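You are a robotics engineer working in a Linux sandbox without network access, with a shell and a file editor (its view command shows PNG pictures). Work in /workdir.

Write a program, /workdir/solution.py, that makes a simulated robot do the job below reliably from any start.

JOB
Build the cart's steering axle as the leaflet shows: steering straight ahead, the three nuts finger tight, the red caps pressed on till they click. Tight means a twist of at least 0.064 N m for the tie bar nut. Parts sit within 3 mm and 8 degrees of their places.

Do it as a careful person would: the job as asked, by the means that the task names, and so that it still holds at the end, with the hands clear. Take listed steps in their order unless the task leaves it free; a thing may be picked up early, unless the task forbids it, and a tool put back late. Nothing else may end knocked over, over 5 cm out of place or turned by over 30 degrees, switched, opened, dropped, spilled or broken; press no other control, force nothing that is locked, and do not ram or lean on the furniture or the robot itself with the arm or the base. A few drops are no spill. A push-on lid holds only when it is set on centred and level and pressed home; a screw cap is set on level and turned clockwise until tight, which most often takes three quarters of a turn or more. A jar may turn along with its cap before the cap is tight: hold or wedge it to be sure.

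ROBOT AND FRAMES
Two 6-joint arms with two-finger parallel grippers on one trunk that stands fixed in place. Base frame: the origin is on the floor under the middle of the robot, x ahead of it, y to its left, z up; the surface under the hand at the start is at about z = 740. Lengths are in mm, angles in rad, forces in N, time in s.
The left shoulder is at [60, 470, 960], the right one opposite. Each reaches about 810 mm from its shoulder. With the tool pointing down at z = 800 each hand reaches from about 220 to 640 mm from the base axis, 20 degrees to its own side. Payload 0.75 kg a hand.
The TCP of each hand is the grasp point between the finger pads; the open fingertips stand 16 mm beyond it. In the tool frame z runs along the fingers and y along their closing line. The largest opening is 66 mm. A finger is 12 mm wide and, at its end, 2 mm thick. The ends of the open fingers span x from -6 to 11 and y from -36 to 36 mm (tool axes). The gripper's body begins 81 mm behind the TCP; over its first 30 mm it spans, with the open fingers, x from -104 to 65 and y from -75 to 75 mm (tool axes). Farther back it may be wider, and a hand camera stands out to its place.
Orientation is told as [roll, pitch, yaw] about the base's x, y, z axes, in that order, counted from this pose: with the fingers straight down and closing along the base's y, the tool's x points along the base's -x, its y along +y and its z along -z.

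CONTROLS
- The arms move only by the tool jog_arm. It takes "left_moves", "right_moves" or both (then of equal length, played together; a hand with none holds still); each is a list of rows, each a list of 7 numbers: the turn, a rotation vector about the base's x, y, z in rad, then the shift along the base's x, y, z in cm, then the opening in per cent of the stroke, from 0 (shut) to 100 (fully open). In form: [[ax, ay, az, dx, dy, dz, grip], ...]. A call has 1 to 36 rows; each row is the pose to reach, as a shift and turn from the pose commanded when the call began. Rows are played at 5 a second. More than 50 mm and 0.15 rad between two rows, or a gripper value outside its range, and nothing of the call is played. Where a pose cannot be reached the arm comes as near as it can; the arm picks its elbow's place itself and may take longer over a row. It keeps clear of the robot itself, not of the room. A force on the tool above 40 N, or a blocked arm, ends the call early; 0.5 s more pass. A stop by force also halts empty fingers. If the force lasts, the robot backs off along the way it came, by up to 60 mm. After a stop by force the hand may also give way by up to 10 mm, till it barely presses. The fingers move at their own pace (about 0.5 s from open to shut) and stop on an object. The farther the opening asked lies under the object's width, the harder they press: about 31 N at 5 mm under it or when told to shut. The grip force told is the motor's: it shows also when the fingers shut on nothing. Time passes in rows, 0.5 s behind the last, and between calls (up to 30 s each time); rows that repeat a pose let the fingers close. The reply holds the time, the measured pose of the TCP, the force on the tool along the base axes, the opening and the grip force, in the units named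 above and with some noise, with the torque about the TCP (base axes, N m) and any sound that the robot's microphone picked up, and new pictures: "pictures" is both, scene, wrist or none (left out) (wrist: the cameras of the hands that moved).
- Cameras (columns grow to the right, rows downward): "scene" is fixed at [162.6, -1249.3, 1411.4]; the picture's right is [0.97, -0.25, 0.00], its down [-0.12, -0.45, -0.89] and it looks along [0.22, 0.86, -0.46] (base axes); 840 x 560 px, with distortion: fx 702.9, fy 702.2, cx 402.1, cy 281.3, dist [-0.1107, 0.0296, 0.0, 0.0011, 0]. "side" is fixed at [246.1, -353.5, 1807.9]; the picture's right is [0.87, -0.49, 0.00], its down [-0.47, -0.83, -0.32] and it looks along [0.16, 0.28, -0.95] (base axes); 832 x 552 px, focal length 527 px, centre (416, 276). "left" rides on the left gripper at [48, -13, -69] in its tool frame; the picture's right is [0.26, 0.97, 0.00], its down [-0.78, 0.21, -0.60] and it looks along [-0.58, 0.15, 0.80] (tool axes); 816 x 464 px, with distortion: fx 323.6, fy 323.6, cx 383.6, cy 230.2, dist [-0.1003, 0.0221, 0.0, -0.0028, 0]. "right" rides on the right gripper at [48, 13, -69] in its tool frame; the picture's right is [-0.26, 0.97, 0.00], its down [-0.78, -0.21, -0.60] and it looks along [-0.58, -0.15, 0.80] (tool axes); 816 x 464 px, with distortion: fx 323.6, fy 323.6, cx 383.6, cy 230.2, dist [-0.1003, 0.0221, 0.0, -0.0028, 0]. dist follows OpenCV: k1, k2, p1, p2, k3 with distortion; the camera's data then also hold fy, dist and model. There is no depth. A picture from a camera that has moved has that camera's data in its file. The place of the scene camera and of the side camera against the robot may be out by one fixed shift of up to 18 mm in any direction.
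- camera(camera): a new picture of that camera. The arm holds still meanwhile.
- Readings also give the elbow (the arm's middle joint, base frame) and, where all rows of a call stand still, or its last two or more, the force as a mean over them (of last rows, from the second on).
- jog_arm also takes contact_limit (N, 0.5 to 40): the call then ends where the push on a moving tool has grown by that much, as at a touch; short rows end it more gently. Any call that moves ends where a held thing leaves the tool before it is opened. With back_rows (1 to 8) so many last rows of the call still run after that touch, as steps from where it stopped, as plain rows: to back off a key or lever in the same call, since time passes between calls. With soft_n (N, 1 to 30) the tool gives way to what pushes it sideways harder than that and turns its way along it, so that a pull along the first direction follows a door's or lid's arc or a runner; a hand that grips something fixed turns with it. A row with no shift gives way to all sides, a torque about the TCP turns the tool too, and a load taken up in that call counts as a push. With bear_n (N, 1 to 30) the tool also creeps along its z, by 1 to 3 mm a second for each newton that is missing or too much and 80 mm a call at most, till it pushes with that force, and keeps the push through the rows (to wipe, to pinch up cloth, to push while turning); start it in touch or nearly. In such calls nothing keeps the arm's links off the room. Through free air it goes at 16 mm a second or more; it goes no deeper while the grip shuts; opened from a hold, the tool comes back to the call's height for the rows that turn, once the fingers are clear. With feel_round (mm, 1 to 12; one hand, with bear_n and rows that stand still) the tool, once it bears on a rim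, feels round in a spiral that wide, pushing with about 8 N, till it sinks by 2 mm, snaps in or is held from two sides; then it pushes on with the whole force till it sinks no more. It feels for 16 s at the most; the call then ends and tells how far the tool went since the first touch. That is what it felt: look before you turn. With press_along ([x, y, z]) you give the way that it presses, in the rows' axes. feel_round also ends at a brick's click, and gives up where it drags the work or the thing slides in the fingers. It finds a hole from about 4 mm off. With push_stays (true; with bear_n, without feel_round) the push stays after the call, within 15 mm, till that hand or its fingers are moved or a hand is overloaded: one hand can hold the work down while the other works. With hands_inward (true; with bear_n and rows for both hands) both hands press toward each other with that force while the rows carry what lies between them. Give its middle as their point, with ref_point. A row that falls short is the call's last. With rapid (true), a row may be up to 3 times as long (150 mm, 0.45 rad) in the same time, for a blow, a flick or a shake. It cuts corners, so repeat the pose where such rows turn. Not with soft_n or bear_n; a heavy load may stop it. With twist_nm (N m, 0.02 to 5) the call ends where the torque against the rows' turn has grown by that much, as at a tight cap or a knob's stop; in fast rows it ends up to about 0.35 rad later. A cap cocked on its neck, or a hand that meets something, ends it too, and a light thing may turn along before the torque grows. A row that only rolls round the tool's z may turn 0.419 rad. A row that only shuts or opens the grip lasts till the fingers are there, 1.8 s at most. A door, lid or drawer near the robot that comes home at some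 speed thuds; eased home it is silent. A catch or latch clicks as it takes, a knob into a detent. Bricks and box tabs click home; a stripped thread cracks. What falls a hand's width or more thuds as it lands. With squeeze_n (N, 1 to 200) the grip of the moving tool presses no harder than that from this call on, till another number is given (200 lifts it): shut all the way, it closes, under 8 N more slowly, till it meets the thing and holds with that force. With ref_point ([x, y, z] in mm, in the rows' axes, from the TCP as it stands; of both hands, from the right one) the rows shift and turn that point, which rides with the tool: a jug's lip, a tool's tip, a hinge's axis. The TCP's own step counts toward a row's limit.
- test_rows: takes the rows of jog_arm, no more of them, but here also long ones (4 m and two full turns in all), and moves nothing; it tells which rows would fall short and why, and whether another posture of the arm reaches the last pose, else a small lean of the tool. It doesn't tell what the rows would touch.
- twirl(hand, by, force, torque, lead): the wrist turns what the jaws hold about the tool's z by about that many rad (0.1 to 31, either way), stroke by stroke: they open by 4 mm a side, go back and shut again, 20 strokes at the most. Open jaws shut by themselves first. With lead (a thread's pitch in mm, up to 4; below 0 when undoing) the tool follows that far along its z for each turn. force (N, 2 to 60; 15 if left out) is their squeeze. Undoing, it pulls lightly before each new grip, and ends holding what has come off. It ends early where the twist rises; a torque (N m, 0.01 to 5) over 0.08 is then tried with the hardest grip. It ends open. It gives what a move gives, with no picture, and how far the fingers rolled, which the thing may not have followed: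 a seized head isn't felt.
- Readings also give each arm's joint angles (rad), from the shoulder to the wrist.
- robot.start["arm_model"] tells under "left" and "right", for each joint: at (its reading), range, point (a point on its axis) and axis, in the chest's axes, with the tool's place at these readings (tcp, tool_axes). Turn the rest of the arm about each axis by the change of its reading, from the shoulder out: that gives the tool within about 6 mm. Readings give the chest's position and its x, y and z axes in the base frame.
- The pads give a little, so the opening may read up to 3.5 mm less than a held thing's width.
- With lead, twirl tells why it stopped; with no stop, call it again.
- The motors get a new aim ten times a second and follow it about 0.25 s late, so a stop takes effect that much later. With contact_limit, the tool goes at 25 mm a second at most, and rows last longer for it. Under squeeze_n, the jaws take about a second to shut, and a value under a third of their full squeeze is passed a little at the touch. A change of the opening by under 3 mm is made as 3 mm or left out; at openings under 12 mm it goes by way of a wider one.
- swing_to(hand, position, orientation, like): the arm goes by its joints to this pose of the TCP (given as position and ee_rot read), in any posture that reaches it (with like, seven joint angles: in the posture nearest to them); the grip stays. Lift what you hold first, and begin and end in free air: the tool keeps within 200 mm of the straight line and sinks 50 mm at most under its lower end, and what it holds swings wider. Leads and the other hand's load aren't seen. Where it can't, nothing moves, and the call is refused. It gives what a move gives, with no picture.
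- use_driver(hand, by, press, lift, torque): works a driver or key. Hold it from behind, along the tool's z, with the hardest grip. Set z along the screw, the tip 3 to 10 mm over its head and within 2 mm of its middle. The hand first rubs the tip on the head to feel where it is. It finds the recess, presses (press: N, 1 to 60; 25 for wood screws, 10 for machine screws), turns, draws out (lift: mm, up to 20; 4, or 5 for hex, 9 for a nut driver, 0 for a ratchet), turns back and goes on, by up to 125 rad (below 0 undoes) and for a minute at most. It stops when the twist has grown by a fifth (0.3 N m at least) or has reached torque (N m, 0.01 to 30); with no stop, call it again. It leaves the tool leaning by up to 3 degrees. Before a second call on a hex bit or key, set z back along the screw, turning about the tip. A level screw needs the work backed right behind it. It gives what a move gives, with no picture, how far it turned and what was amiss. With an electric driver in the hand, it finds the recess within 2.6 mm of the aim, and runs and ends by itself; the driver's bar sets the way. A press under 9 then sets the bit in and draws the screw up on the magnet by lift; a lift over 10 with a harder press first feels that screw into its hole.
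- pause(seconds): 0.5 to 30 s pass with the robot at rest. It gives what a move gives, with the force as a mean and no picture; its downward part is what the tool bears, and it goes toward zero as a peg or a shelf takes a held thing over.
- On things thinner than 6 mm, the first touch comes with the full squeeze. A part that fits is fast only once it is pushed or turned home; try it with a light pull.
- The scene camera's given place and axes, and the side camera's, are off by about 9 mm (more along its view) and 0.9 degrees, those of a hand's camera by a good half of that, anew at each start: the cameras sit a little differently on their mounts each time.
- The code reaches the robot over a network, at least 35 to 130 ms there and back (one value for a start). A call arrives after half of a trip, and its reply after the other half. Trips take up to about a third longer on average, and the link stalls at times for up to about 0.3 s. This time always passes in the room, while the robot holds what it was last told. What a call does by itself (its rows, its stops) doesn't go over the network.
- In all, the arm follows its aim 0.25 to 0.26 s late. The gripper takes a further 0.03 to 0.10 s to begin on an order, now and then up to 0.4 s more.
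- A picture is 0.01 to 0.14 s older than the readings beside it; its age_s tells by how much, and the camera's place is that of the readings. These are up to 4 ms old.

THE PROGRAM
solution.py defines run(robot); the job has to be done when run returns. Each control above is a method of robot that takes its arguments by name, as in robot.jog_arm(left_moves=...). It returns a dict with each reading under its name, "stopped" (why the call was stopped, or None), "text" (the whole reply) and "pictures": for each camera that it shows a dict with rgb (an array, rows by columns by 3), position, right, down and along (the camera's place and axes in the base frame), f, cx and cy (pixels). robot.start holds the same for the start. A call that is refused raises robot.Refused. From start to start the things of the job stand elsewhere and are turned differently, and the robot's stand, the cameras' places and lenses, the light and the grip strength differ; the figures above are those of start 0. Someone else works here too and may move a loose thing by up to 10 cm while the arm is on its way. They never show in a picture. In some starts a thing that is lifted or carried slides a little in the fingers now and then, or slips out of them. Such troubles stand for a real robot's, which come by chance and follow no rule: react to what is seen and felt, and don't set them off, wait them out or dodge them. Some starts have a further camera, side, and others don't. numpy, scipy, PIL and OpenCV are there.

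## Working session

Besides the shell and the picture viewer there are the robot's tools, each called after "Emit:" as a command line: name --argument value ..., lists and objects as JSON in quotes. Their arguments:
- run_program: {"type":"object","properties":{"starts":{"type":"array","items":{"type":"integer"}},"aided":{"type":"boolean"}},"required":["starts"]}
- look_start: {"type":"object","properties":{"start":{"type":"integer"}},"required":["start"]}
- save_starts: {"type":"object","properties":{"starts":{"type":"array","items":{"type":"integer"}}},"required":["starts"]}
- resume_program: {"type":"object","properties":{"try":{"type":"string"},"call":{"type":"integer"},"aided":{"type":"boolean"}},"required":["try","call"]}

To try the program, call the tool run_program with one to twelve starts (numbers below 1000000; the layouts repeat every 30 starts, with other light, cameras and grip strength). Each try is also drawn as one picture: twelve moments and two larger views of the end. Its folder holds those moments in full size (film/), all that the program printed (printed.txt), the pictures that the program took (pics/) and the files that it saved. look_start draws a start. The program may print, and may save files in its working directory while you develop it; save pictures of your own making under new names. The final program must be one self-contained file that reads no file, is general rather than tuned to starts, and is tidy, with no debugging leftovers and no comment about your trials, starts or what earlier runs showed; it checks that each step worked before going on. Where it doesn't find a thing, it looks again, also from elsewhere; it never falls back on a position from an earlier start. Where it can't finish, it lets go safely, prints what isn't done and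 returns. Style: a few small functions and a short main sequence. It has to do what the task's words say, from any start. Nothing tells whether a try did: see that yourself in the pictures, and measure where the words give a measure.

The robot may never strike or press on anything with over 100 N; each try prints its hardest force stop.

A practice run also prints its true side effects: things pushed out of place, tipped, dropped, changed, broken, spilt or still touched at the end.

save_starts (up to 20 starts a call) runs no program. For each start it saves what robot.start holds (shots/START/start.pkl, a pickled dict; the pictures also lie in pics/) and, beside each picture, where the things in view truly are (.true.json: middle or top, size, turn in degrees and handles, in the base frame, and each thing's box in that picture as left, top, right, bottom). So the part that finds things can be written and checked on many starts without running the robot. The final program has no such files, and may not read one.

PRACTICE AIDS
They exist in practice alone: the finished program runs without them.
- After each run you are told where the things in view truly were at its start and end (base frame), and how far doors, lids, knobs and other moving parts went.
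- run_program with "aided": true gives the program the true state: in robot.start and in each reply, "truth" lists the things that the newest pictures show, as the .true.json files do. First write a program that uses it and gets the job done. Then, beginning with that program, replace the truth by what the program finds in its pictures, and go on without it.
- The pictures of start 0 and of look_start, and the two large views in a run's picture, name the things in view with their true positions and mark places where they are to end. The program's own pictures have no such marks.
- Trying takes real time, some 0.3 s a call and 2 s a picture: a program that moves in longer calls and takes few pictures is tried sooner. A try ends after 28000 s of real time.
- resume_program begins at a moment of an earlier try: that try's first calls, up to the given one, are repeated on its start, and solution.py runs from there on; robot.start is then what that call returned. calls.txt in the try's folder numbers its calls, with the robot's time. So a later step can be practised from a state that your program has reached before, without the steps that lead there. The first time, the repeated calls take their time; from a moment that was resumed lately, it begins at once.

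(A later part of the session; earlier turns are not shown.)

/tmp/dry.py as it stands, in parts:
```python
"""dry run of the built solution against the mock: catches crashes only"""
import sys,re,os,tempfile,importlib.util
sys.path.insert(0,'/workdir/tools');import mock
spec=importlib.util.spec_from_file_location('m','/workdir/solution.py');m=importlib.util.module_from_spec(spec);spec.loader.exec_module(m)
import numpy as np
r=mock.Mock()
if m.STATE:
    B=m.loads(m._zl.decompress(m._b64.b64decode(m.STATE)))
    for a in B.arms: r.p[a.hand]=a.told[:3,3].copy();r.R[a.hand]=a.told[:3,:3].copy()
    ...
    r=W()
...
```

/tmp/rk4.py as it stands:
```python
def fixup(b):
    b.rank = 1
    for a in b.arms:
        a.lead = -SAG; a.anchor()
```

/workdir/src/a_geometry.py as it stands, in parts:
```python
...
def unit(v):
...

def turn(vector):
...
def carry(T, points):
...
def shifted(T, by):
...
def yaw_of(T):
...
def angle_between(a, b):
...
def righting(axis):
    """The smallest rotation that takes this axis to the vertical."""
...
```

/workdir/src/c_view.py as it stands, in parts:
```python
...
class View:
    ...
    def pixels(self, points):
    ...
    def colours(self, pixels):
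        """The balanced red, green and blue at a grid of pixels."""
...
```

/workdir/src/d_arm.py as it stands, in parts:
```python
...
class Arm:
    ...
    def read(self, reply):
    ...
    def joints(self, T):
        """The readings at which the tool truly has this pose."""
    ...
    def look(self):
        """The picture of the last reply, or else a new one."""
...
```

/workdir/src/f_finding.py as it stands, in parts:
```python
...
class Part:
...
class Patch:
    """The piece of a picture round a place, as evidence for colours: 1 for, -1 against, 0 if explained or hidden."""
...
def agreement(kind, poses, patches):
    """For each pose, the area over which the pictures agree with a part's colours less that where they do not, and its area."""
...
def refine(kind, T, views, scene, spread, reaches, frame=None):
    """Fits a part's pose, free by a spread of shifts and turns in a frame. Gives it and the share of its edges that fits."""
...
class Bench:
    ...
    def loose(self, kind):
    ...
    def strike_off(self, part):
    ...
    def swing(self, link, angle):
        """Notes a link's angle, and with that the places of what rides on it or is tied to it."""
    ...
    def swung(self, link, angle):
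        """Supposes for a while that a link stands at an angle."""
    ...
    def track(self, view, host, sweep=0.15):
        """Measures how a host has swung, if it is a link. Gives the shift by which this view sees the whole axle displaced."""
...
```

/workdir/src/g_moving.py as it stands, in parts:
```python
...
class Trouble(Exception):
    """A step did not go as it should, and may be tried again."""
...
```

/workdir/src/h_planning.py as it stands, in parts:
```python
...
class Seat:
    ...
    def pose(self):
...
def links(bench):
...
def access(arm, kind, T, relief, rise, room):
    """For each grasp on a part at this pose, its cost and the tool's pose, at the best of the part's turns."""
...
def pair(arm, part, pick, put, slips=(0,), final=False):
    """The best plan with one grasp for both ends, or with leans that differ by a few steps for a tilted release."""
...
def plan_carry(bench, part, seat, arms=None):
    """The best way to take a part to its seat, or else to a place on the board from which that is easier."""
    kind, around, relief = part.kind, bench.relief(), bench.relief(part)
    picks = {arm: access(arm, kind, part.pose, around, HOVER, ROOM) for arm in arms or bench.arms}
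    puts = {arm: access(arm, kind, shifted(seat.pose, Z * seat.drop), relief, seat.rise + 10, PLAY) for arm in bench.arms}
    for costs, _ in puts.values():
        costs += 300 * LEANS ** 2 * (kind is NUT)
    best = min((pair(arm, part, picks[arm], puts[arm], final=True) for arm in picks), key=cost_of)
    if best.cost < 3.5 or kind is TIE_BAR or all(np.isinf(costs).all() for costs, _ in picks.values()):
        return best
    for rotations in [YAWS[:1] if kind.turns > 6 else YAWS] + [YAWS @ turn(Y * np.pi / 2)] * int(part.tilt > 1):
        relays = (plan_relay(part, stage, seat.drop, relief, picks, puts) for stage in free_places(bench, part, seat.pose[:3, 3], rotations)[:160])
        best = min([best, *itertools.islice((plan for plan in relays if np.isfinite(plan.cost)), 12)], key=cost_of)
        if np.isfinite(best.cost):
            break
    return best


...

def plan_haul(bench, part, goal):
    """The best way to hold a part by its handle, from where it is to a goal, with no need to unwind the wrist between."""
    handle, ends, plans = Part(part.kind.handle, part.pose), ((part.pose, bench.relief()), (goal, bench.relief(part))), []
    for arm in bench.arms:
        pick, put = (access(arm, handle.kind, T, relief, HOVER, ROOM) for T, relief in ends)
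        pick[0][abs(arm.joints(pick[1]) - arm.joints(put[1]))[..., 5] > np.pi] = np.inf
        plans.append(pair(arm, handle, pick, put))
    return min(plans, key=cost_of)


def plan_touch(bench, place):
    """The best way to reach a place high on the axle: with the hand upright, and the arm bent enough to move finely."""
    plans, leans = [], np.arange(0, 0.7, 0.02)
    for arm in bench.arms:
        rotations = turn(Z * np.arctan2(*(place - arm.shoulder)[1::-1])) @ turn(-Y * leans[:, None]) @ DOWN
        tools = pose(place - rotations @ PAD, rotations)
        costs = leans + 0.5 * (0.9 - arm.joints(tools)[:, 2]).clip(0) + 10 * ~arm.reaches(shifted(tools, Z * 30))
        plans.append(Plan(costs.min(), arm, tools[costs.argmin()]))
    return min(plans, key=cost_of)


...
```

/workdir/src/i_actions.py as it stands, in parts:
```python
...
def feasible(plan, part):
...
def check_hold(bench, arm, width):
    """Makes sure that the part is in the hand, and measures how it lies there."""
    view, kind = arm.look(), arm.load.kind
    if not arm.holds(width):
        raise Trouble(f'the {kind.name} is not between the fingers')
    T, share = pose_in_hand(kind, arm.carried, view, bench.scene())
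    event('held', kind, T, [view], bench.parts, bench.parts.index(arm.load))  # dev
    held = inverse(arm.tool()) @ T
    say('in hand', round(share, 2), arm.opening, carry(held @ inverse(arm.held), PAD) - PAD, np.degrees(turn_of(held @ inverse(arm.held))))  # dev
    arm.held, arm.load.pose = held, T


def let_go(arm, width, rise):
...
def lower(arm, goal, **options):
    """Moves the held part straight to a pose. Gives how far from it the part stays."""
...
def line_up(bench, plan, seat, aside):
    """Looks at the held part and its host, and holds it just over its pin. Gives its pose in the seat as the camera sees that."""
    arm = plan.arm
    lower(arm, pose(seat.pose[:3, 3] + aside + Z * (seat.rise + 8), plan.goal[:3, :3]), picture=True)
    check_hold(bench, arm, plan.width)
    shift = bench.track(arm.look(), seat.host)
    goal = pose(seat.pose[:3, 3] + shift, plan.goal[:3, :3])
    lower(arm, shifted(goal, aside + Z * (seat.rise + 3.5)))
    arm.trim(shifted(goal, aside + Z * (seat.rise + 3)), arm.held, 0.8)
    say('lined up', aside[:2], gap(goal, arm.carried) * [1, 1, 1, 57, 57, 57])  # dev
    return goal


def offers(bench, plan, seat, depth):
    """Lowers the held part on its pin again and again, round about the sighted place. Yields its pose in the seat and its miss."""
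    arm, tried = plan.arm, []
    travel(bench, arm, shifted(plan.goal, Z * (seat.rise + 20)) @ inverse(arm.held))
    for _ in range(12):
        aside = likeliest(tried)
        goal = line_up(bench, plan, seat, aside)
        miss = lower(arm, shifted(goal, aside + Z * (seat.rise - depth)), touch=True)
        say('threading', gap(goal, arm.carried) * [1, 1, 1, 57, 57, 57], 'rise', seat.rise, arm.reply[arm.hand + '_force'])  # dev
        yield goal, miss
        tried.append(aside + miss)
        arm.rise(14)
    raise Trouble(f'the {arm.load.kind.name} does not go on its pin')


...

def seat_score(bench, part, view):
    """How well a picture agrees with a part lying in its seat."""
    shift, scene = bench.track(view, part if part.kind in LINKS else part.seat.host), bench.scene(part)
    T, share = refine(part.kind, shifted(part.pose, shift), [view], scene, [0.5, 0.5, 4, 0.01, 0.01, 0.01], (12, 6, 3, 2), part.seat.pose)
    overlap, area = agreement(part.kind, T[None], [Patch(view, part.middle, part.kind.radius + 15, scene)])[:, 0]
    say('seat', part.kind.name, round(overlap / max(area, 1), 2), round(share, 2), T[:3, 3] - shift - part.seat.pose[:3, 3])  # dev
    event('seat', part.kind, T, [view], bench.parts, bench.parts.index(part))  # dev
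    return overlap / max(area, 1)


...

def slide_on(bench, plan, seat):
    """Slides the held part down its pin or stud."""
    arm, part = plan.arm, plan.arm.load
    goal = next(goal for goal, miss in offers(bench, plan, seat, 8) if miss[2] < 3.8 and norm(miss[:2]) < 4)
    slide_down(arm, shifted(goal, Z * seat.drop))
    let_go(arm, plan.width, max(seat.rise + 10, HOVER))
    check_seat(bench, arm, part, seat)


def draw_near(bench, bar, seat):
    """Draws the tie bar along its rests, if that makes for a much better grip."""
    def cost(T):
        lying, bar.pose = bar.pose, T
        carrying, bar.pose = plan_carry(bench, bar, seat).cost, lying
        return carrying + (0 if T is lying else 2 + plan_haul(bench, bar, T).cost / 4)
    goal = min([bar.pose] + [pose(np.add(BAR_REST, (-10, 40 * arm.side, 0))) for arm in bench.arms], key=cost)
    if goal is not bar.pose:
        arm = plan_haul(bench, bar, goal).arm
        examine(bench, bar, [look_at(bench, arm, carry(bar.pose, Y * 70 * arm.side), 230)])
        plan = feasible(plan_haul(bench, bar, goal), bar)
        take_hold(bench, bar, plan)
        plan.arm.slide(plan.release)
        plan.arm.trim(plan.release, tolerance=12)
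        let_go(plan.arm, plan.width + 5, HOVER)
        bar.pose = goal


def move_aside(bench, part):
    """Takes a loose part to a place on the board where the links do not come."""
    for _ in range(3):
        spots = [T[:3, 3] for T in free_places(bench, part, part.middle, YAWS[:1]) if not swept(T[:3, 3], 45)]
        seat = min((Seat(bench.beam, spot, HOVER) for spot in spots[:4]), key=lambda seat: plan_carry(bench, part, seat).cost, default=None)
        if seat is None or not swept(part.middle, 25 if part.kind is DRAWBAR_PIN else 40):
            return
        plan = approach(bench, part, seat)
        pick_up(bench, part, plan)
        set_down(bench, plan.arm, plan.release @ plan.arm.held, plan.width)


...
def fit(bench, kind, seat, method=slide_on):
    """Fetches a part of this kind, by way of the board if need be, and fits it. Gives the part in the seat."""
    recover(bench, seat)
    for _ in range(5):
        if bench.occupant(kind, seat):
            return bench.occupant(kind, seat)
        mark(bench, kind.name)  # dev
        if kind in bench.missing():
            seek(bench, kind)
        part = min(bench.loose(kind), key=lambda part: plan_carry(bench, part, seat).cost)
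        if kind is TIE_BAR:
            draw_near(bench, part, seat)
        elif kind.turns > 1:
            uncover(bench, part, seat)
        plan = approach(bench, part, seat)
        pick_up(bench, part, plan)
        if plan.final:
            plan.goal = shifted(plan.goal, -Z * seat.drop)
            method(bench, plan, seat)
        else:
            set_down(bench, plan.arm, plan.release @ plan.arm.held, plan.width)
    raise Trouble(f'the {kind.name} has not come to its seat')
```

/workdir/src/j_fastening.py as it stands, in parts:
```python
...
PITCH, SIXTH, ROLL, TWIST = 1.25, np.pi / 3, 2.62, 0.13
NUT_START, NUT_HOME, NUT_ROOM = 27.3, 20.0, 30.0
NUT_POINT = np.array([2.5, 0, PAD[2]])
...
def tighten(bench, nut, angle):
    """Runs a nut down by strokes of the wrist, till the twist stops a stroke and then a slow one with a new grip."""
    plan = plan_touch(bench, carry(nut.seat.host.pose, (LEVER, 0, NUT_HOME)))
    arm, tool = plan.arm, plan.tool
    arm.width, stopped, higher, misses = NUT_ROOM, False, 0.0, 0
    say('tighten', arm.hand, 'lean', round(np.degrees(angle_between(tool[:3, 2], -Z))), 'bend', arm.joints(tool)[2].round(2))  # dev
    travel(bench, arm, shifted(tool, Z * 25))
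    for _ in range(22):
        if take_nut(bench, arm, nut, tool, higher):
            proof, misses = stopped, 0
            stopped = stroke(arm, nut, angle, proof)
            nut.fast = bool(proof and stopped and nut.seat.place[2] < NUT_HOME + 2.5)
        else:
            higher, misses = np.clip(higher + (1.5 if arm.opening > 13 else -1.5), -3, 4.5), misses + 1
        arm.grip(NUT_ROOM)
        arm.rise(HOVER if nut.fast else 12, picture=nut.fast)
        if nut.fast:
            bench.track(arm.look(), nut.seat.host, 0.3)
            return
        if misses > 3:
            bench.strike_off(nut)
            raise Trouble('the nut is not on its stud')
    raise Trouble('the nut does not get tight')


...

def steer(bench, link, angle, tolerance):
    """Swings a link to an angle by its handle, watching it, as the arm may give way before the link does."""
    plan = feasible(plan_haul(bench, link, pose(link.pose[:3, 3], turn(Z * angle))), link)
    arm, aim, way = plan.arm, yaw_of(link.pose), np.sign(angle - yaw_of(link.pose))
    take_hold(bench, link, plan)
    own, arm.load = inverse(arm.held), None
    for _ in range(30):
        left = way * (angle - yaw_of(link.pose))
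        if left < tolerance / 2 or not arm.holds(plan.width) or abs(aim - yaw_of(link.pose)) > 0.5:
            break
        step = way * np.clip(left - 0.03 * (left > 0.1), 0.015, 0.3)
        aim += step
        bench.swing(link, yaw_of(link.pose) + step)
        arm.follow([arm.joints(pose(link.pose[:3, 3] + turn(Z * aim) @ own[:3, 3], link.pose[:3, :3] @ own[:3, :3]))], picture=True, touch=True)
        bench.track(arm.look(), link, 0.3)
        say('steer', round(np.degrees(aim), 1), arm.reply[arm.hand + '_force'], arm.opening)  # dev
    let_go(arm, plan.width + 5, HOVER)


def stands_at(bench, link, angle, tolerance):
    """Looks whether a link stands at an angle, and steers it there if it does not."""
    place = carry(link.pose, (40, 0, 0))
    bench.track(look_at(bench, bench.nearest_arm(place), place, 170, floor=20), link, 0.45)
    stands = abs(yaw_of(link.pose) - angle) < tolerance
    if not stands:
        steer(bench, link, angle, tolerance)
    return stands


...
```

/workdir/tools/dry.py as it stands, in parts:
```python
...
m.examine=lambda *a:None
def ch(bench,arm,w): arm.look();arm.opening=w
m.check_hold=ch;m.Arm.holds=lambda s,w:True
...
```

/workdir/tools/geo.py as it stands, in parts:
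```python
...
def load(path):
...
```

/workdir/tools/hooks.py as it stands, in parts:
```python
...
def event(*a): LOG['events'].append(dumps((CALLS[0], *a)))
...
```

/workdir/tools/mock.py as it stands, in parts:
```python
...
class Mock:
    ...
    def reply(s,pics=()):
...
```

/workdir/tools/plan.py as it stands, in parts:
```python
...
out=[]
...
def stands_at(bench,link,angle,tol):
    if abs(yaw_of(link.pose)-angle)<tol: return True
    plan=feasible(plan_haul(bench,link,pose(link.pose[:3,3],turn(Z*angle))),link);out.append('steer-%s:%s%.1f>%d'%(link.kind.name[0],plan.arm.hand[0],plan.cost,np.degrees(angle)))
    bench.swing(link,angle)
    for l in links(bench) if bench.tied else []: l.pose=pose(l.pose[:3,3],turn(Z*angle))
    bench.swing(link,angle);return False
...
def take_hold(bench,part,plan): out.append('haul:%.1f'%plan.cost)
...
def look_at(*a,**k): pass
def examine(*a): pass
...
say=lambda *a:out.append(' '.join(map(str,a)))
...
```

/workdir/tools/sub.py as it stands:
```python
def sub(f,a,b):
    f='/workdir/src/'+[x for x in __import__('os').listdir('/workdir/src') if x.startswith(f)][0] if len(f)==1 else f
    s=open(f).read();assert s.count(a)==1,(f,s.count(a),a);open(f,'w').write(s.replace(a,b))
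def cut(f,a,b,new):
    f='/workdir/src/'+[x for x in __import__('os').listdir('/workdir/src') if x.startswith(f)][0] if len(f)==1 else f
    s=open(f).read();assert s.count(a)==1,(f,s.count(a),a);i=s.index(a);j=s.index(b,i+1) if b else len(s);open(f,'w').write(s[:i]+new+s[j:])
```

View /workdir/v/a.png

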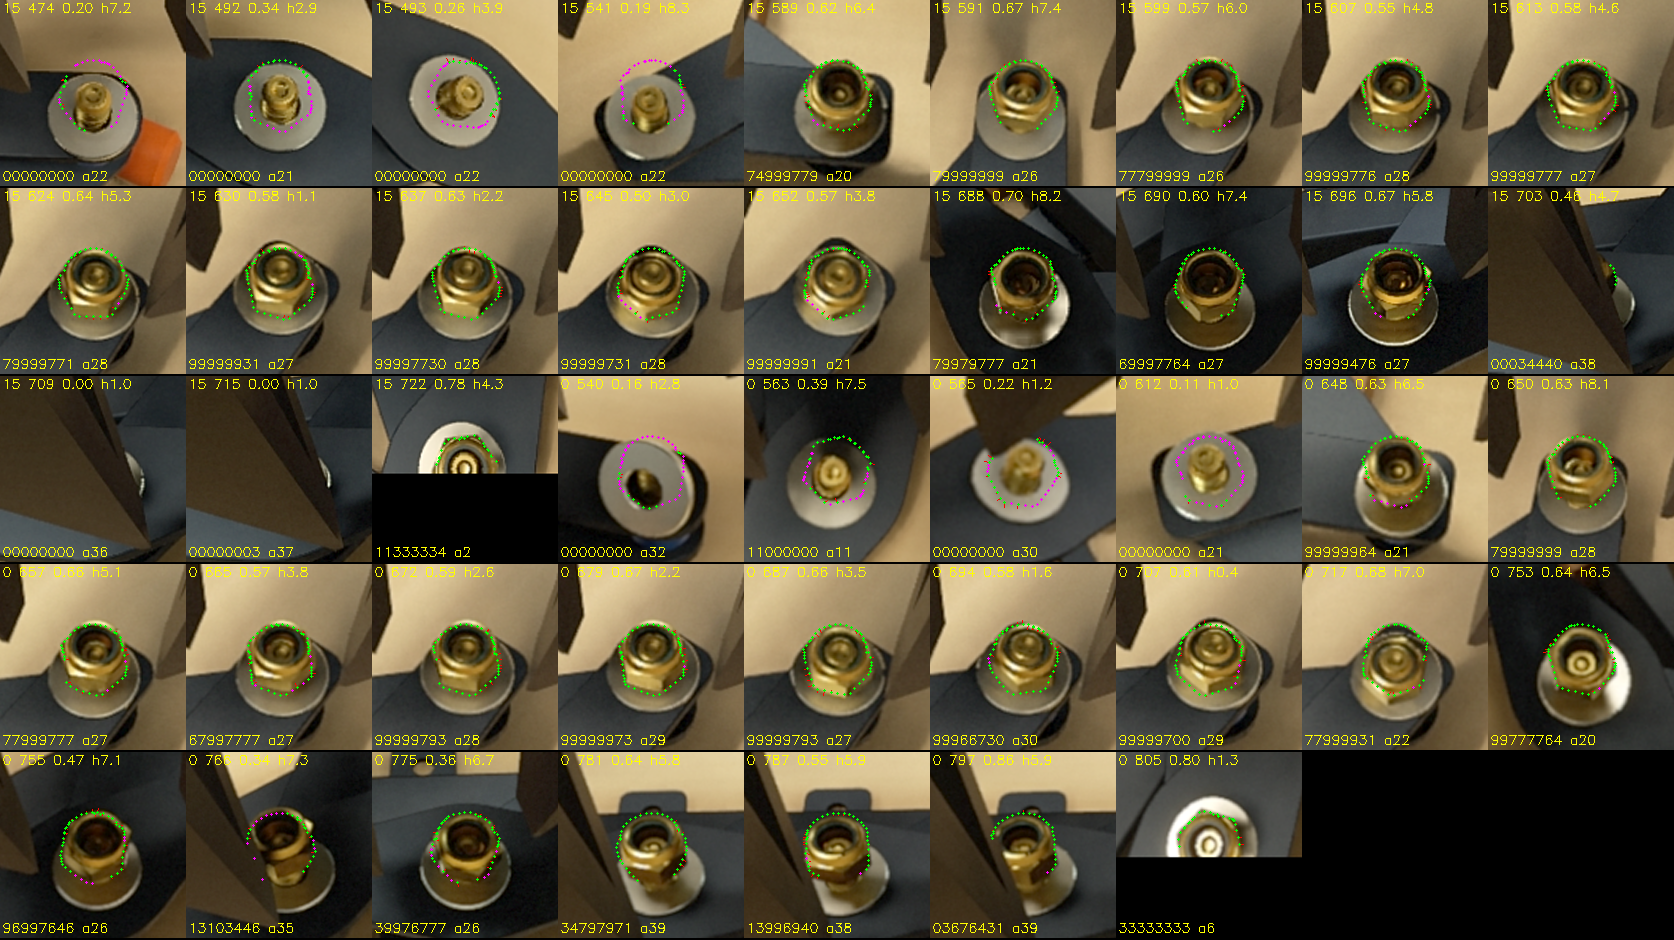

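```bash
cd /workdir; cp -r src bak/src_025; python3 - <<'E'
exec(open('tools/sub.py').read())
cut('i','def seat_score','def slide_on','''def brass_beside(view, place):
    """The share of the places just beside a stud that look like brass."""
    side = unit(np.cross(place - view.eye, Z))
    points = place + np.array([[Z * z + side * aside for aside in (-5.8, -5, 5, 5.8)] for z in (-3, -1, 1, 3)])
    return (TESTS['brass'](*view.colours(view.pixels(points))) > 0).mean()


def seat_score(bench, part, view):
    """How well a picture agrees with a part lying in its seat."""
    shift, scene = bench.track(view, part if part.kind in LINKS else part.seat.host, 0.3), bench.scene(part)
    if part.kind is NUT:
        say('seat nut', brass_beside(view, carry(part.seat.host.pose, (LEVER, 0, NUT_START - 1)) + shift))  # dev
        return brass_beside(view, carry(part.seat.host.pose, (LEVER, 0, NUT_START - 1)) + shift) - 0.3
    height, reaches = (1, (5, 3, 2)) if part.kind is WASHER else (4, (12, 6, 3, 2))
    T, share = refine(part.kind, shifted(part.pose, shift), [view], scene, [0.5, 0.5, height, 0.01, 0.01, 0.01], reaches, part.seat.pose)
    overlap, area = agreement(part.kind, T[None], [Patch(view, part.middle, part.kind.radius + 15, scene)])[:, 0]
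    say('seat', part.kind.name, round(overlap / max(area, 1), 2), round(share, 2), T[:3, 3] - shift - part.seat.pose[:3, 3])  # dev
    event('seat', part.kind, T, [view], bench.parts, bench.parts.index(part))  # dev
    return min(overlap / max(area, 1), 4 * share - 1.25 if part.kind is WASHER else 1)


def check_seat(bench, arm, part, seat):
    """Makes sure, from several sides if need be, that a part that has left the hand lies in its seat and not on top of its pin."""
    part.pose, part.seat = pose(seat.pose[:3, 3], righting(part.pose[:3, 2]) @ part.pose[:3, :3]), seat
    views = [arm.look()]
    scores = [seat_score(bench, part, views[-1])]
    for distance in (190, 150, 230):
        if max(scores) < 0.1:
            views.append(look_at(bench, arm, part.middle, distance + 0.5 * part.kind.radius, [view.tool for view in views], 20))
            scores.append(seat_score(bench, part, views[-1]))
    if max(scores) < -0.2:
        part.pose, part.seat = shifted(part.pose, Z * seat.rise), None
        examine(bench, part, views[-3:])
        if norm((part.pose - seat.pose)[:3, 3]) > 3:
            raise Trouble(f'the {part.kind.name} is not in its seat')
        part.seat = seat


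''')
sub('i','''        part = min(bench.loose(kind), key=lambda part: plan_carry(bench, part, seat).cost)
''','''        perched = [part for part in bench.loose(kind) if norm((part.pose - seat.pose)[:3, 3] - Z * seat.rise) < 9]
        part = min(perched or bench.loose(kind), key=lambda part: plan_carry(bench, part, seat).cost)
''')
sub('i','''        elif kind.turns > 1:
            uncover''','''        elif kind.turns > 1 and not perched:
            uncover''')
sub('i','''    check_hold(bench, arm, plan.width)
    shift = bench.track(arm.look(), seat.host)
''','''    check_hold(bench, arm, plan.width)
    if angle_between(arm.held[2, :3], plan.release[:3, 2] @ plan.goal[:3, :3]) > 0.45:
        raise Trouble(f'the {arm.load.kind.name} has turned between the fingers')
    shift = bench.track(arm.look(), seat.host)
''')
sub('i','''        miss = lower(arm, shifted(goal, aside + Z * (seat.rise - depth)), touch=True)
        say('threading', gap(goal, arm.carried) * [1, 1, 1, 57, 57, 57], 'rise', seat.rise, arm.reply[arm.hand + '_force'])  # dev
        yield goal, miss
''','''        aim, thin = shifted(goal, aside + Z * (seat.rise - depth)), arm.load.kind is WASHER
        lower(arm, aim, touch=True, picture=thin)
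        say('threading', gap(goal, arm.carried) * [1, 1, 1, 57, 57, 57], 'rise', seat.rise, arm.reply[arm.hand + '_force'])  # dev
        fits = not thin or check_hold(bench, arm, plan.width) > 0.3 and arm.load.tilt < 0.3
        miss = (arm.carried - aim)[:3, 3]
        if fits:
            yield goal, miss
''')
sub('i','''    """Makes sure that the part is in the hand, and measures how it lies there."""''','''    """Makes sure that the part is in the hand, and measures how it lies there. Gives the share of its edges that fits."""''')
sub('i','''    arm.held, arm.load.pose = held, T
''','''    arm.held, arm.load.pose = held, T
    return share
''')
sub('j','''            bench.strike_off(nut)
            raise Trouble('the nut is not on its stud')
''','''            look_at(bench, arm, nut.middle, 150, floor=20)
            check_seat(bench, arm, nut, nut.seat)
            raise Trouble('the fingers do not find the nut')
''')
sub('j','''NUT_START, NUT_HOME, NUT_ROOM''','''NUT_START, NUT_HOME, NUT_ROOM''')
sub('h','''        costs += 300 * LEANS ** 2 * (kind is NUT)
''','''        costs += (300 if kind is NUT else 5 * (kind.turns > 1)) * LEANS ** 2
''')
cut('h','def plan_haul','def plan_touch','''def plan_haul(bench, part, goal, relief):
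    """The best way to hold a part by its handle, from where it is to a goal in a relief, with no need to unwind the wrist between."""
    handle, ends, plans = Part(part.kind.handle, part.pose), ((part.pose, bench.relief()), (goal, relief)), []
    for arm in bench.arms:
        pick, put = (access(arm, handle.kind, T, around, HOVER, ROOM) for T, around in ends)
        pick[0][abs(arm.joints(pick[1]) - arm.joints(put[1]))[..., 5] > np.pi] = np.inf
        plans.append(pair(arm, handle, pick, put))
    return min(plans, key=cost_of)


def plan_swing(bench, link, angle):
    """The best way to swing a link to an angle, or else part of the way. Gives the plan, the link to hold and its last angle."""
    options, way = [], angle - yaw_of(link.pose)
    for share in (1, 0.6, 0.3):
        for held in links(bench) if bench.tied else [link]:
            aim = yaw_of(held.pose) + share * way
            with bench.swung(held, aim):
                goal, relief = held.pose, bench.relief()
            plan = plan_haul(bench, held, goal, relief)
            plan.cost += 2 * (held is not link) + 10 * (1 - share)
            options.append((plan, held, aim))
            if plan.cost < 4:
                return options[-1]
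    return min(options, key=lambda option: option[0].cost)


''')
sub('i','2 + plan_haul(bench, bar, T).cost / 4)\n    goal','2 + plan_haul(bench, bar, T, relief).cost / 4)\n    relief = bench.relief(bar)\n    goal')
sub('i','arm = plan_haul(bench, bar, goal).arm','arm = plan_haul(bench, bar, goal, relief).arm')
sub('i','feasible(plan_haul(bench, bar, goal), bar)','feasible(plan_haul(bench, bar, goal, relief), bar)')
cut('j','def steer(','    take_hold(bench, link, plan)','''def steer(bench, plan, link, angle, tolerance):
    """Swings a link to an angle by its handle, watching it, as the arm may give way before the link does."""
    arm, aim, way = feasible(plan, link).arm, yaw_of(link.pose), np.sign(angle - yaw_of(link.pose))
''')
sub('j','''    if not stands:
        steer(bench, link, angle, tolerance)
    return stands
''','''    for _ in range(0 if stands else 3):
        steer(bench, *plan_swing(bench, link, angle), tolerance)
        if abs(yaw_of(link.pose) - angle) < 0.2:
            break
    return stands
''')
sub('/workdir/tools/plan.py','''    plan=feasible(plan_haul(bench,link,pose(link.pose[:3,3],turn(Z*angle))),link);out.append('steer-%s:%s%.1f>%d'%(link.kind.name[0],plan.arm.hand[0],plan.cost,np.degrees(angle)))
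    bench.swing(link,angle)
''','''    for _ in range(3):
        plan,held,aim=plan_swing(bench,link,angle);feasible(plan,link);out.append('steer-%s:%s%.1f>%d'%(held.kind.name[0],plan.arm.hand[0],plan.cost,np.degrees(aim)))
        bench.swing(held,aim)
        if abs(aim-angle)<.2: break
''')
E
ls v/stock_*; (timeout 500 python3 tools/plan.py v/stock_13.pkl v/stock_0.pkl v/stock_7.pkl > /tmp/p1.txt 2>&1 &  timeout 500 python3 tools/plan.py v/stock_24.pkl v/stock_23.pkl v/stock_15.pkl > /tmp/p2.txt 2>&1; wait); cat /tmp/p1.txt /tmp/p2.txt
```

```text
v/stock_0.pkl
v/stock_11.pkl
v/stock_13.pkl
v/stock_15.pkl
v/stock_23.pkl
v/stock_24.pkl
v/stock_4.pkl
v/stock_7.pkl
v/stock_13.pkl 96s coll:l3.3(7/7)~ coll:r0.6(0/0) coll:l4.0(7/7)~ coll:r1.3(7/7) coll:l6.6(30/29) yoke:r2.2(14/14) knuc:r1.7(0/0) knuc:l2.6(0/0) cap:l3.8(0/0)~ cap:r1.2(7/7) cap:l5.1(29/29) uncover red cap [-16.24 196.11   6.9 ] left knuckle 0.2200000000000002 steer-l:l2.4>12 cap:l0.8(7/7) steer-r:r1.0>-37 spac:r0.9(7/7) steer-y:l4.1>-63 spac:l3.5(7/7)~ spac:r0.8(7/7) steer-l:l2.3>63 spac:l9.3(44/29)~ spac:l0.5(0/0) steer-r:r0.8>-63 steer-l:l3.1>-63 haul:3.9 bar:r6.7(27/27) wash:r0.3(0/0) wash:r0.8(7/7) steer-y:l8.8>-25 steer-y:r1.2>63 wash:r3.7(7/7)~ wash:l1.1(7/7) nut:r4.1(6/14)~ nut:l0.7(0/0) turn:0.05 steer-y:r4.8>-12 steer-y:l2.4>-63 nut:r1.1(0/0) turn:0.16 nut:r0.3(0/0) turn:0.00 steer-y:l4.1>0 pin:r0.3(0/0) 

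v/stock_0.pkl 97s coll:l2.6(0/0)~ coll:r0.3(0/0) coll:l2.5(15/14) coll:l0.4(8/0) yoke:r1.0(7/7) knuc:r1.9(0/0) knuc:l2.5(0/0) cap:l3.1(7/7)~ cap:r0.8(7/7) cap:l3.0(14/14) cap:l2.7(15/14) spac:l2.6(0/0)~ spac:r0.3(0/0) steer-y:r1.5>-63 spac:l2.6(0/0)~ spac:r0.3(0/0) steer-l:l1.2>50 spac:l9.6(44/29)~ spac:l0.3(0/0) steer-r:r0.7>-63 steer-l:l1.5>-63 bar:r5.0(30/30) wash:r0.3(7/0) wash:r0.3(0/0) steer-y:r1.4>50 wash:r2.9(0/0)~ wash:l0.6(0/0) nut:r3.1(7/7)~ nut:l0.3(0/0) turn:0.00 steer-y:r1.4>-63 nut:r0.3(0/0) turn:0.00 nut:r21.9(29/44)~ nut:r9.9(30/45)~ nut:r0.3(0/0) turn:0.00 steer-y:r1.5>0 pin:r0.3(0/0) 

v/stock_7.pkl 84s coll:r2.3(15/14) coll:l3.0(18/22) coll:l0.8(7/7) pin:r0.3(0/0) yoke:r1.0(7/7) knuc:r1.2(0/0) knuc:l1.4(0/0) cap:l3.1(7/7)~ cap:r0.8(7/7) cap:r4.3(17/29) cap:l20.4(26/14)~ cap:l9.5(30/45)~ cap:l0.3(0/0) spac:l2.7(0/0)~ spac:r0.3(0/0) steer-y:r1.5>-63 spac:l2.7(0/0)~ spac:r0.3(0/0) steer-l:l1.4>50 spac:l0.4(0/0) steer-r:r0.7>-63 steer-l:l1.7>-63 bar:r4.9(30/30) wash:r0.3(0/0) wash:r0.3(0/0) steer-y:r1.4>50 wash:r3.1(8/0)~ wash:l0.7(0/0) nut:r3.1(7/7)~ nut:l0.3(0/0) turn:0.00 steer-y:r1.4>-63 nut:r0.3(0/0) turn:0.00 nut:r0.3(0/0) turn:0.00 steer-y:r1.5>0 pin:r0.3(0/0) 

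v/stock_24.pkl 119s coll:l3.6(7/14)~ coll:r0.7(0/0) coll:l5.1(30/29) coll:l4.6(30/29) pin:r0.3(0/0) yoke:r1.5(14/14) knuc:r6.0(13/29) knuc:l4.6(7/7) cap:r0.3(0/0) cap:l4.1(0/0)~ cap:r1.8(15/14) cap:l0.8(7/7) steer-r:r1.0>-37 spac:l3.4(7/7)~ spac:r0.7(0/0) steer-y:l5.9>-63 spac:l3.7(7/7)~ spac:r0.9(7/7) steer-l:l2.4>63 uncover spacer [70.25 52.88  4.96] left knuckle 0.44000000000000017 steer-l:l2.1>25 spac:l5.9(29/29) !!the spacer lay under the steering. steer-l:l2.1>63 spac:l0.5(0/0) steer-r:r0.8>-63 steer-l:l3.2>-63 haul:4.2 bar:r7.3(33/33) wash:r0.3(0/0) wash:r0.9(7/7) steer-y:l8.9>-25 steer-y:r1.3>63 wash:r3.8(7/7)~ wash:l1.2(7/7) nut:r4.3(15/14)~ nut:l0.8(0/0) turn:0.06 steer-y:r4.8>-12 steer-y:l2.4>-63 nut:r1.2(0/0) turn:0.17 nut:r11.8(41/29)~ nut:r0.4(0/0) turn:0.00 steer-l:l5.0>0 pin:r0.3(0/0) 

v/stock_23.pkl 43s coll:r0.3(0/0) coll:l0.8(7/7) coll:l0.3(0/0) yoke:r1.0(7/7) knuc:r1.8(7/7) knuc:l1.3(7/7) cap:l3.5(15/14)~ cap:r0.3(0/0) cap:l0.8(7/7) cap:l0.3(0/0) spac:r0.8(7/7) steer-y:l0.4>-63 spac:l3.3(22/22) spac:l0.4(0/0) steer-r:r0.8>-63 steer-l:l0.5>-63 bar:r3.9(23/23) wash:r0.3(0/0) wash:r0.3(0/0) wash:r2.8(14/14) nut:r27.2(15/14)~ nut:l8.1(15/7)~ nut:l1.5(0/0) turn:0.00 nut:r0.4(0/0) turn:0.00 nut:r1.9(12/0) turn:0.00 steer-y:l0.4>0 pin:r0.4(0/0) 

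v/stock_15.pkl 95s coll:l2.9(0/0)~ coll:r0.6(0/0) coll:l2.9(0/0)~ coll:r0.6(0/0) coll:l4.7(30/29) pin:r0.3(0/0) yoke:r0.4(4/0) knuc:r6.3(9/37) knuc:l2.8(0/0) cap:r0.3(0/0) cap:r1.4(7/7) cap:l0.8(7/7) spac:l2.9(0/0)~ spac:r0.6(0/0) steer-y:r0.7>-50 spac:l2.9(0/0)~ spac:r0.6(0/0) steer-l:l2.4>63 spac:l1.4(7/7) steer-r:r0.6>-50 steer-l:l3.3>-50 bar:r3.5(22/22) wash:r0.3(0/0) wash:r0.3(0/0) steer-y:r0.6>63 wash:r3.2(0/0)~ wash:l0.6(0/0) nut:r3.0(7/7)~ nut:l0.3(0/0) turn:0.02 steer-y:r0.6>-50 nut:r0.3(0/0) turn:0.00 nut:r20.3(19/29)~ nut:r9.7(44/29)~ nut:r0.4(0/0) turn:0.00 steer-y:r0.7>0 pin:r0.3(0/0) 
```

```bash
cd /workdir
python3 tools/build.py 2400 /tmp/rk4.py v/s0/state_0034.pkl; sed -i 's/^def ch(bench,arm,w): arm.look();arm.opening=w/def ch(bench,arm,w): arm.look();arm.opening=w;return 1/' tools/dry.py; (timeout 200 python3 tools/dry.py > /tmp/dry.txt 2>&1 & sleep 190; ps -eo rss,cmd | grep dry.py | head -3; wait); grep -E "MARK|Trying|Error|Traceback|Stopped" /tmp/dry.txt | tail -40; tail -5 /tmp/dry.txt; free -m
```

```text
resume at 34
 2632 grep dry.py
[36 0s] MARK thrust collar
[49 0s] MARK thrust collar
[68 0s] MARK thrust collar
[86 0s] MARK thrust collar
[103 0s] MARK yoke
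[121 0s] MARK right knuckle
[137 0s] MARK left knuckle
[154 0s] MARK red cap
[167 0s] MARK red cap
[187 0s] MARK red cap
[208 0s] MARK red cap
[230 0s] MARK spacer
[243 0s] MARK spacer
[272 0s] MARK spacer
[286 0s] MARK spacer
[316 0s] MARK spacer
[330 0s] MARK spacer
[345 0s] MARK set_steering
[384 0s] MARK tie bar
[400 0s] MARK washer
[414 0s] MARK washer
[444 0s] MARK washer
[457 0s] MARK washer
[473 0s] MARK nut
[487 0s] MARK nut
[505 0s] MARK tighten
[573 0s] MARK nut
[589 0s] MARK tighten
[640 0s] MARK nut
[656 0s] MARK tighten
[707 0s] MARK set_steering
[744 0s] MARK drawbar pin
[761 0s] MARK set_steering
Stopped, as the steering does not stay where it is set. Not done: steering straight ahead.
[865 0s] MARK end
[860 0s] track right knuckle 0.04 [ 0.19 -0.21  0.07] 7.5
[860 0s] steer -1.1 [0.7, -0.2, -0.4] 13
Stopped, as the steering does not stay where it is set. Not done: steering straight ahead.
[865 0s] MARK end
real s 131 cpu s 150
               total        used        free      shared  buff/cache   available
Mem:            3984         329        3300          13         585        3655
Swap:              0           0           0
```

Emit:
run_program --starts '[1,3,4,5,7,9,13,16,22,26]' --aided true

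```text
start 1: the program ran to its end; ended at 2315 s after 1116 calls; force stops 0; side effects: none; picture: runs/026_start1/film.png
truly, at the start (base frame, mm): left steering knuckle middle [522.0, 246.0, 768.0], turned -90.0 degrees; right steering knuckle middle [487.0, -296.0, 768.0], turned -66.0 degrees; steering yoke middle [534.0, -485.0, 764.0], turned 102.0 degrees; steering tie bar middle [581.0, -50.0, 768.0], turned -90.0 degrees; thrust collar middle [504.0, 18.0, 756.0], turned 57.0 degrees; link spacer middle [351.0, -67.0, 757.0], turned -104.0 degrees; tie bar washer middle [385.0, -282.0, 762.0], turned -90.0 degrees; thrust collar middle [296.0, 157.0, 756.0], turned -116.0 degrees; link spacer middle [307.0, 260.0, 757.0], turned -34.0 degrees; tie bar washer middle [385.0, -334.0, 762.0], turned -90.0 degrees; thrust collar middle [326.0, 383.0, 744.0], turned -169.0 degrees; link spacer middle [471.0, 323.0, 757.0], turned 55.0 degrees; tie bar washer middle [385.0, -386.0, 762.0], turned -90.0 degrees; drawbar pin middle [317.0, -234.0, 774.0], turned -69.0 degrees; tie bar nut middle [307.0, -411.0, 756.0], turned 76.0 degrees; kingpin cap middle [523.0, 174.0, 759.0], turned -74.0 degrees
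truly, at the end (base frame, mm): left steering knuckle middle [467.0, 117.0, 800.0], turned -90.0 degrees; right steering knuckle middle [467.0, -218.0, 800.0], turned -89.0 degrees; steering yoke middle [426.0, -51.0, 801.0], turned -90.0 degrees; steering tie bar middle [508.0, -50.0, 801.0], turned -90.0 degrees; thrust collar middle [428.0, 90.0, 781.0], turned 71.0 degrees; link spacer middle [508.0, -189.0, 794.0], turned 168.0 degrees; tie bar washer middle [508.0, -190.0, 804.0], turned -92.0 degrees; thrust collar middle [428.0, -190.0, 781.0], turned -128.0 degrees; link spacer middle [509.0, -51.0, 794.0], turned 125.0 degrees; tie bar washer middle [508.0, -51.0, 804.0], turned -67.0 degrees; thrust collar middle [428.0, -51.0, 781.0], turned 21.0 degrees; link spacer middle [508.0, 89.0, 794.0], turned -13.0 degrees; tie bar washer middle [508.0, 89.0, 804.0], turned -33.0 degrees; drawbar pin middle [351.0, -50.0, 784.0], turned -43.0 degrees; tie bar nut middle [509.0, -189.0, 809.0], turned 72.0 degrees; kingpin cap middle [428.0, -191.0, 825.0], turned -139.0 degrees
 track yoke 0.73 [ 1.2  -1.04  0.06] -4.6
[1055 2190s] steer -3.0 [-1.5, 2.6, 0.9] 32.2
[1056 2191s] track yoke 0.67 [ 1.13 -0.88 -0.13] -0.4
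[1056 2191s] steer 1.6 [-2.4, 6.4, 1.0] 32.2
[1061 2204s] track right knuckle 0.6 [ 0.08 -0.42 -0.42] -1.8
[1063 2210s] track left knuckle 0.65 [ 0.5  -1.07 -0.53] -1.3
[1065 2218s] track yoke 0.7 [-0.14 -0.35  0.24] -0.3
[1066 2220s] track right knuckle 0.5 [ 0.48 -0.6   0.18] -1.1
[1068 2226s] track left knuckle 0.65 [ 0.44 -1.11 -0.72] -1.4
[1068 2226s] MARK drawbar pin
[1071 2238s] examine drawbar pin 0.98 [-110.69 -183.89   22.06] moved [ 0.13 -0.07 -0.11] tilt 0
[1071 2238s] plan right 0.3 True [-77.98   1.6    6.7 ] tilt 0
[1074 2243s] at grasp [-0.25  1.14  0.59  0.06 -0.17  0.03]
[1075 2244s] gripped [-0.35  1.04  0.27 -0.01 -0.08  0.03] 18.5 of 20.0
[1076 2246s] in hand 0.63 18.5 [ 0.21  0.65 -0.72] [0.15 0.57 0.04]
[1078 2249s] in hand 0.87 18.5 [-0.11  0.25  0.08] [0.52 0.47 0.01]
[1078 2249s] track yoke 0.61 [ 0.38 -0.23  0.22] -0.7
[1082 2253s] lined up [0. 0.] [-0.45  1.   33.48  0.11  0.04 -0.03]
[1083 2255s] threading [ 2.76  3.61 29.71  0.71 -0.6   0.04] rise 30 [-0.6, 1.9, 9.8]
[1085 2257s] in hand 0.88 18.2 [-0.22  0.06 -0.73] [-0.17  0.1   0.03]
[1085 2257s] track yoke 0.58 [ 0.61 -0.22  0.43] -1.7
[1087 2259s] lined up [0. 0.] [-0.73 -0.21 33.92 -0.02 -0.07  0.06]
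[1088 2261s] threading [ 0.79  0.28 21.91 -0.07 -0.04  0.07] rise 30 [0.3, 0.1, 1.4]
[1089 2262s] down 0 [ 0.76  1.37  4.01 -0.1   0.13  0.03] [-0.2, -0.7, 1.0]
[1090 2263s] down 0 [ 1.18  3.68  1.94  0.37 -0.3   0.04] [0.0, 0.0, 6.4]
[1093 2267s] track yoke 0.57 [0.28 0.11 0.17] -5.4
[1093 2267s] seat drawbar pin 0.93 0.92 [ 0.55 -0.25  3.54]
[1093 2267s] MARK set_steering
[1094 2269s] track yoke 0.65 [ 0.03 -0.22 -0.3 ] -5.3
[1098 2276s] at grasp [-2.31 -1.43 -3.17 -0.28  0.62  0.05]
[1101 2280s] gripped [ 0.5  -0.11 -0.65 -0.21  0.22 -0.01] 21.6 of 22.0
[1102 2281s] track right knuckle 0.36 [ 0.34 -0.55  0.1 ] 0.2
[1102 2281s] steer 0.9 [-4.4, -3.2, 2.5] 21.6
[1103 2282s] track right knuckle 0.39 [ 0.29 -0.05 -0.24] 0.6
[1103 2282s] steer 1.7 [-4.2, -3.7, 0.7] 21.6
[1107 2288s] track right knuckle 0.56 [ 0.4  -0.65 -0.78] 0.2
[1109 2294s] track left knuckle 0.66 [ 0.69 -1.11 -0.53] -0.1
[1111 2301s] track yoke 0.66 [-0.17 -0.43  0.36] -0.2
[1112 2303s] track right knuckle 0.53 [ 0.38 -0.23 -0.08] 0.5
[1114 2310s] track left knuckle 0.67 [ 0.77 -1.16 -0.66] -0.2
The steering axle is built.
[1116 2314s] MARK end
real s 4042 cpu s 309

start 3: the program ran to its end; ended at 1099 s after 629 calls; force stops 0; side effects: none; picture: runs/026_start3/film.png
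truly, at the start (base frame, mm): left steering knuckle middle [339.0, 199.0, 768.0], turned -1.0 degrees; right steering knuckle middle [607.0, -400.0, 768.0], turned -47.0 degrees; steering yoke middle [428.0, -488.0, 764.0], turned 107.0 degrees; steering tie bar middle [581.0, -50.0, 768.0], turned -90.0 degrees; thrust collar middle [288.0, -74.0, 752.0], turned -164.0 degrees; link spacer middle [337.0, 68.0, 757.0], turned -16.0 degrees; tie bar washer middle [385.0, -282.0, 762.0], turned -90.0 degrees; thrust collar middle [387.0, 281.0, 756.0], turned -18.0 degrees; link spacer middle [598.0, 196.0, 757.0], turned 133.0 degrees; tie bar washer middle [385.0, -334.0, 762.0], turned -90.0 degrees; thrust collar middle [382.0, 367.0, 756.0], turned 87.0 degrees; link spacer middle [301.0, 383.0, 748.0], turned 167.0 degrees; tie bar washer middle [385.0, -386.0, 762.0], turned -90.0 degrees; drawbar pin middle [284.0, -338.0, 762.0], turned 140.0 degrees; tie bar nut middle [301.0, -489.0, 744.0], turned -171.0 degrees; kingpin cap middle [348.0, -14.0, 759.0], turned -44.0 degrees
truly, at the end (base frame, mm): left steering knuckle middle [460.0, 126.0, 800.0], turned -78.0 degrees; right steering knuckle middle [467.0, -216.0, 800.0], turned -89.0 degrees; steering yoke middle [426.0, -49.0, 801.0], turned -89.0 degrees; steering tie bar middle [581.0, -50.0, 768.0], turned -90.0 degrees; thrust collar middle [428.0, 91.0, 781.0], turned 122.0 degrees; link spacer middle [375.0, 117.0, 757.0], turned -21.0 degrees; tie bar washer middle [385.0, -282.0, 762.0], turned -90.0 degrees; thrust collar middle [428.0, -189.0, 781.0], turned -78.0 degrees; link spacer middle [598.0, 196.0, 757.0], turned 133.0 degrees; tie bar washer middle [385.0, -334.0, 762.0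], turned -90.0 degrees; thrust collar middle [428.0, -49.0, 781.0], turned 108.0 degrees; link spacer middle [301.0, 383.0, 748.0], turned 167.0 degrees; tie bar washer middle [385.0, -386.0, 762.0], turned -90.0 degrees; drawbar pin middle [284.0, -338.0, 762.0], turned 140.0 degrees; tie bar nut middle [301.0, -489.0, 744.0], turned -171.0 degrees; kingpin cap middle [428.0, -189.0, 825.0], turned -108.0 degrees
0.0
[553 927s] lined up [-1.5  1. ] [-1.77  0.34 11.79 -0.   -0.02 -0.08]
[554 928s] threading [ 0.18 -0.31  7.2  -0.51 -0.04  0.08] rise 10 [0.5, 0.9, 1.2]
[556 930s] in hand 0.75 20.6 [-0.47  0.18 -0.11] [ 0.05  0.32 -0.04]
[556 930s] track beam 0.47 [-0.16  0.09  0.58] 0.0
[558 932s] lined up [-1.5   1.25] [-1.94  1.1  13.56 -0.09 -0.04 -0.02]
[559 933s] threading [-1.94 -1.33  8.96 -0.93 -0.3  -0.06] rise 10 [1.3, -1.3, 7.0]
[561 936s] in hand 0.78 20.8 [ 0.08 -0.16  0.06] [ 0.1   0.33 -0.06]
[561 936s] track beam 0.47 [-0.3   0.07  0.2 ] 0.0
[565 940s] lined up [-1.    1.75] [-2.22  2.79  9.26  0.23  0.29 -0.08]
[566 941s] threading [ 0.83 -0.33  5.52 -0.32 -0.38 -0.03] rise 10 [0.0, -0.8, 1.7]
[567 942s] down 0 [ 0.98 -0.48  1.22  0.09 -0.03 -0.15] [-4.6, 7.6, 3.9]
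[570 946s] track beam 0.5 [ 0.03  0.56 -0.2 ] 0.0
[570 946s] seat red cap 0.86 0.94 [ 0.45 -0.02  2.49]
[572 954s] track beam 0.61 [-0.02  0.89  0.16] 0.0
[577 961s] KEY heard snap
[577 961s] bear 14 [ 2.33  2.87 -0.17  0.6  -0.58  0.08] [-1.6, -2.0, 13.9] True
[579 964s] MARK red cap
[579 964s] uncover red cap [-13.68 194.23   6.85] left knuckle 0.2200000000000002
[581 971s] track left knuckle 0.52 [0.14 0.42 0.2 ] 0.2
[585 977s] at grasp [-1.7   1.13 -2.75  0.41  0.53  0.01]
[587 980s] gripped [ 0.54 -0.11  0.85  0.41  0.14 -0.26] 21.6 of 22.0
[588 981s] track left knuckle 0.47 [ 0.16  0.57 -0.19] 9.3
[588 981s] steer 10.9 [3.6, -3.5, 2.3] 21.6
[589 982s] track left knuckle 0.46 [ 0.71  0.53 -0.34] 11.8
[589 982s] steer 14.2 [3.7, -4.1, 0.6] 21.6
[594 994s] examine red cap -0.01 [  1.9  211.06  59.19] moved [15.57 16.83 52.34] tilt 180
Trying again, as the red cap is not where it was seen.
[594 994s] MARK red cap
[598 1007s] identify red cap [-12. 196.] [ -1. 194.  63.] -0.21 180
[600 1013s] identify red cap [-12. 196.] [ -1. 194.  63.] -0.21 180
[602 1020s] identify red cap [-12. 196.] [  2. 182.  63.] 0.0 180
[604 1025s] identify red cap [-12. 196.] [  1. 194.  63.] 0.0 180
[606 1030s] identify red cap [-12. 196.] [ -3. 215.  61.] -0.03 0
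[609 1040s] identify red cap [-12. 196.] [ -3. 215.  61.] -0.03 0
[611 1046s] identify red cap [-18. 196.] [-10. 215.  62.] 0.0 0
[614 1055s] identify red cap [-12. 196.] [  0. 199.  62.] 0.0 0
[616 1061s] identify red cap [-12. 196.] [  0. 199.  62.] 0.0 0
Stopped, as no red cap is to be found. Not done: the red caps, the spacers, the tie bar, the washers, the nuts, the drawbar pin, steering straight ahead.
[629 1099s] MARK end
real s 1493 cpu s 127

start 4: the program ran to its end; ended at 2322 s after 1120 calls; force stops 3, the hardest at 51 N; side effects: none; picture: runs/026_start4/film.png
truly, at the start (base frame, mm): left steering knuckle middle [536.0, 244.0, 768.0], turned -90.0 degrees; right steering knuckle middle [577.0, -351.0, 768.0], turned 9.0 degrees; steering yoke middle [441.0, -492.0, 763.0], turned -76.0 degrees; steering tie bar middle [581.0, -50.0, 768.0], turned -90.0 degrees; thrust collar middle [339.0, 272.0, 756.0], turned -26.0 degrees; link spacer middle [309.0, 218.0, 757.0], turned 149.0 degrees; tie bar washer middle [385.0, -282.0, 762.0], turned -90.0 degrees; thrust collar middle [477.0, 175.0, 756.0], turned 3.0 degrees; link spacer middle [547.0, 160.0, 757.0], turned -85.0 degrees; tie bar washer middle [385.0, -334.0, 762.0], turned -90.0 degrees; thrust collar middle [415.0, 297.0, 756.0], turned 101.0 degrees; link spacer middle [279.0, 145.0, 745.0], turned -146.0 degrees; tie bar washer middle [385.0, -386.0, 762.0], turned -90.0 degrees; drawbar pin middle [283.0, -248.0, 762.0], turned -74.0 degrees; tie bar nut middle [275.0, -325.0, 744.0], turned -31.0 degrees; kingpin cap middle [263.0, 87.0, 747.0], turned -26.0 degrees
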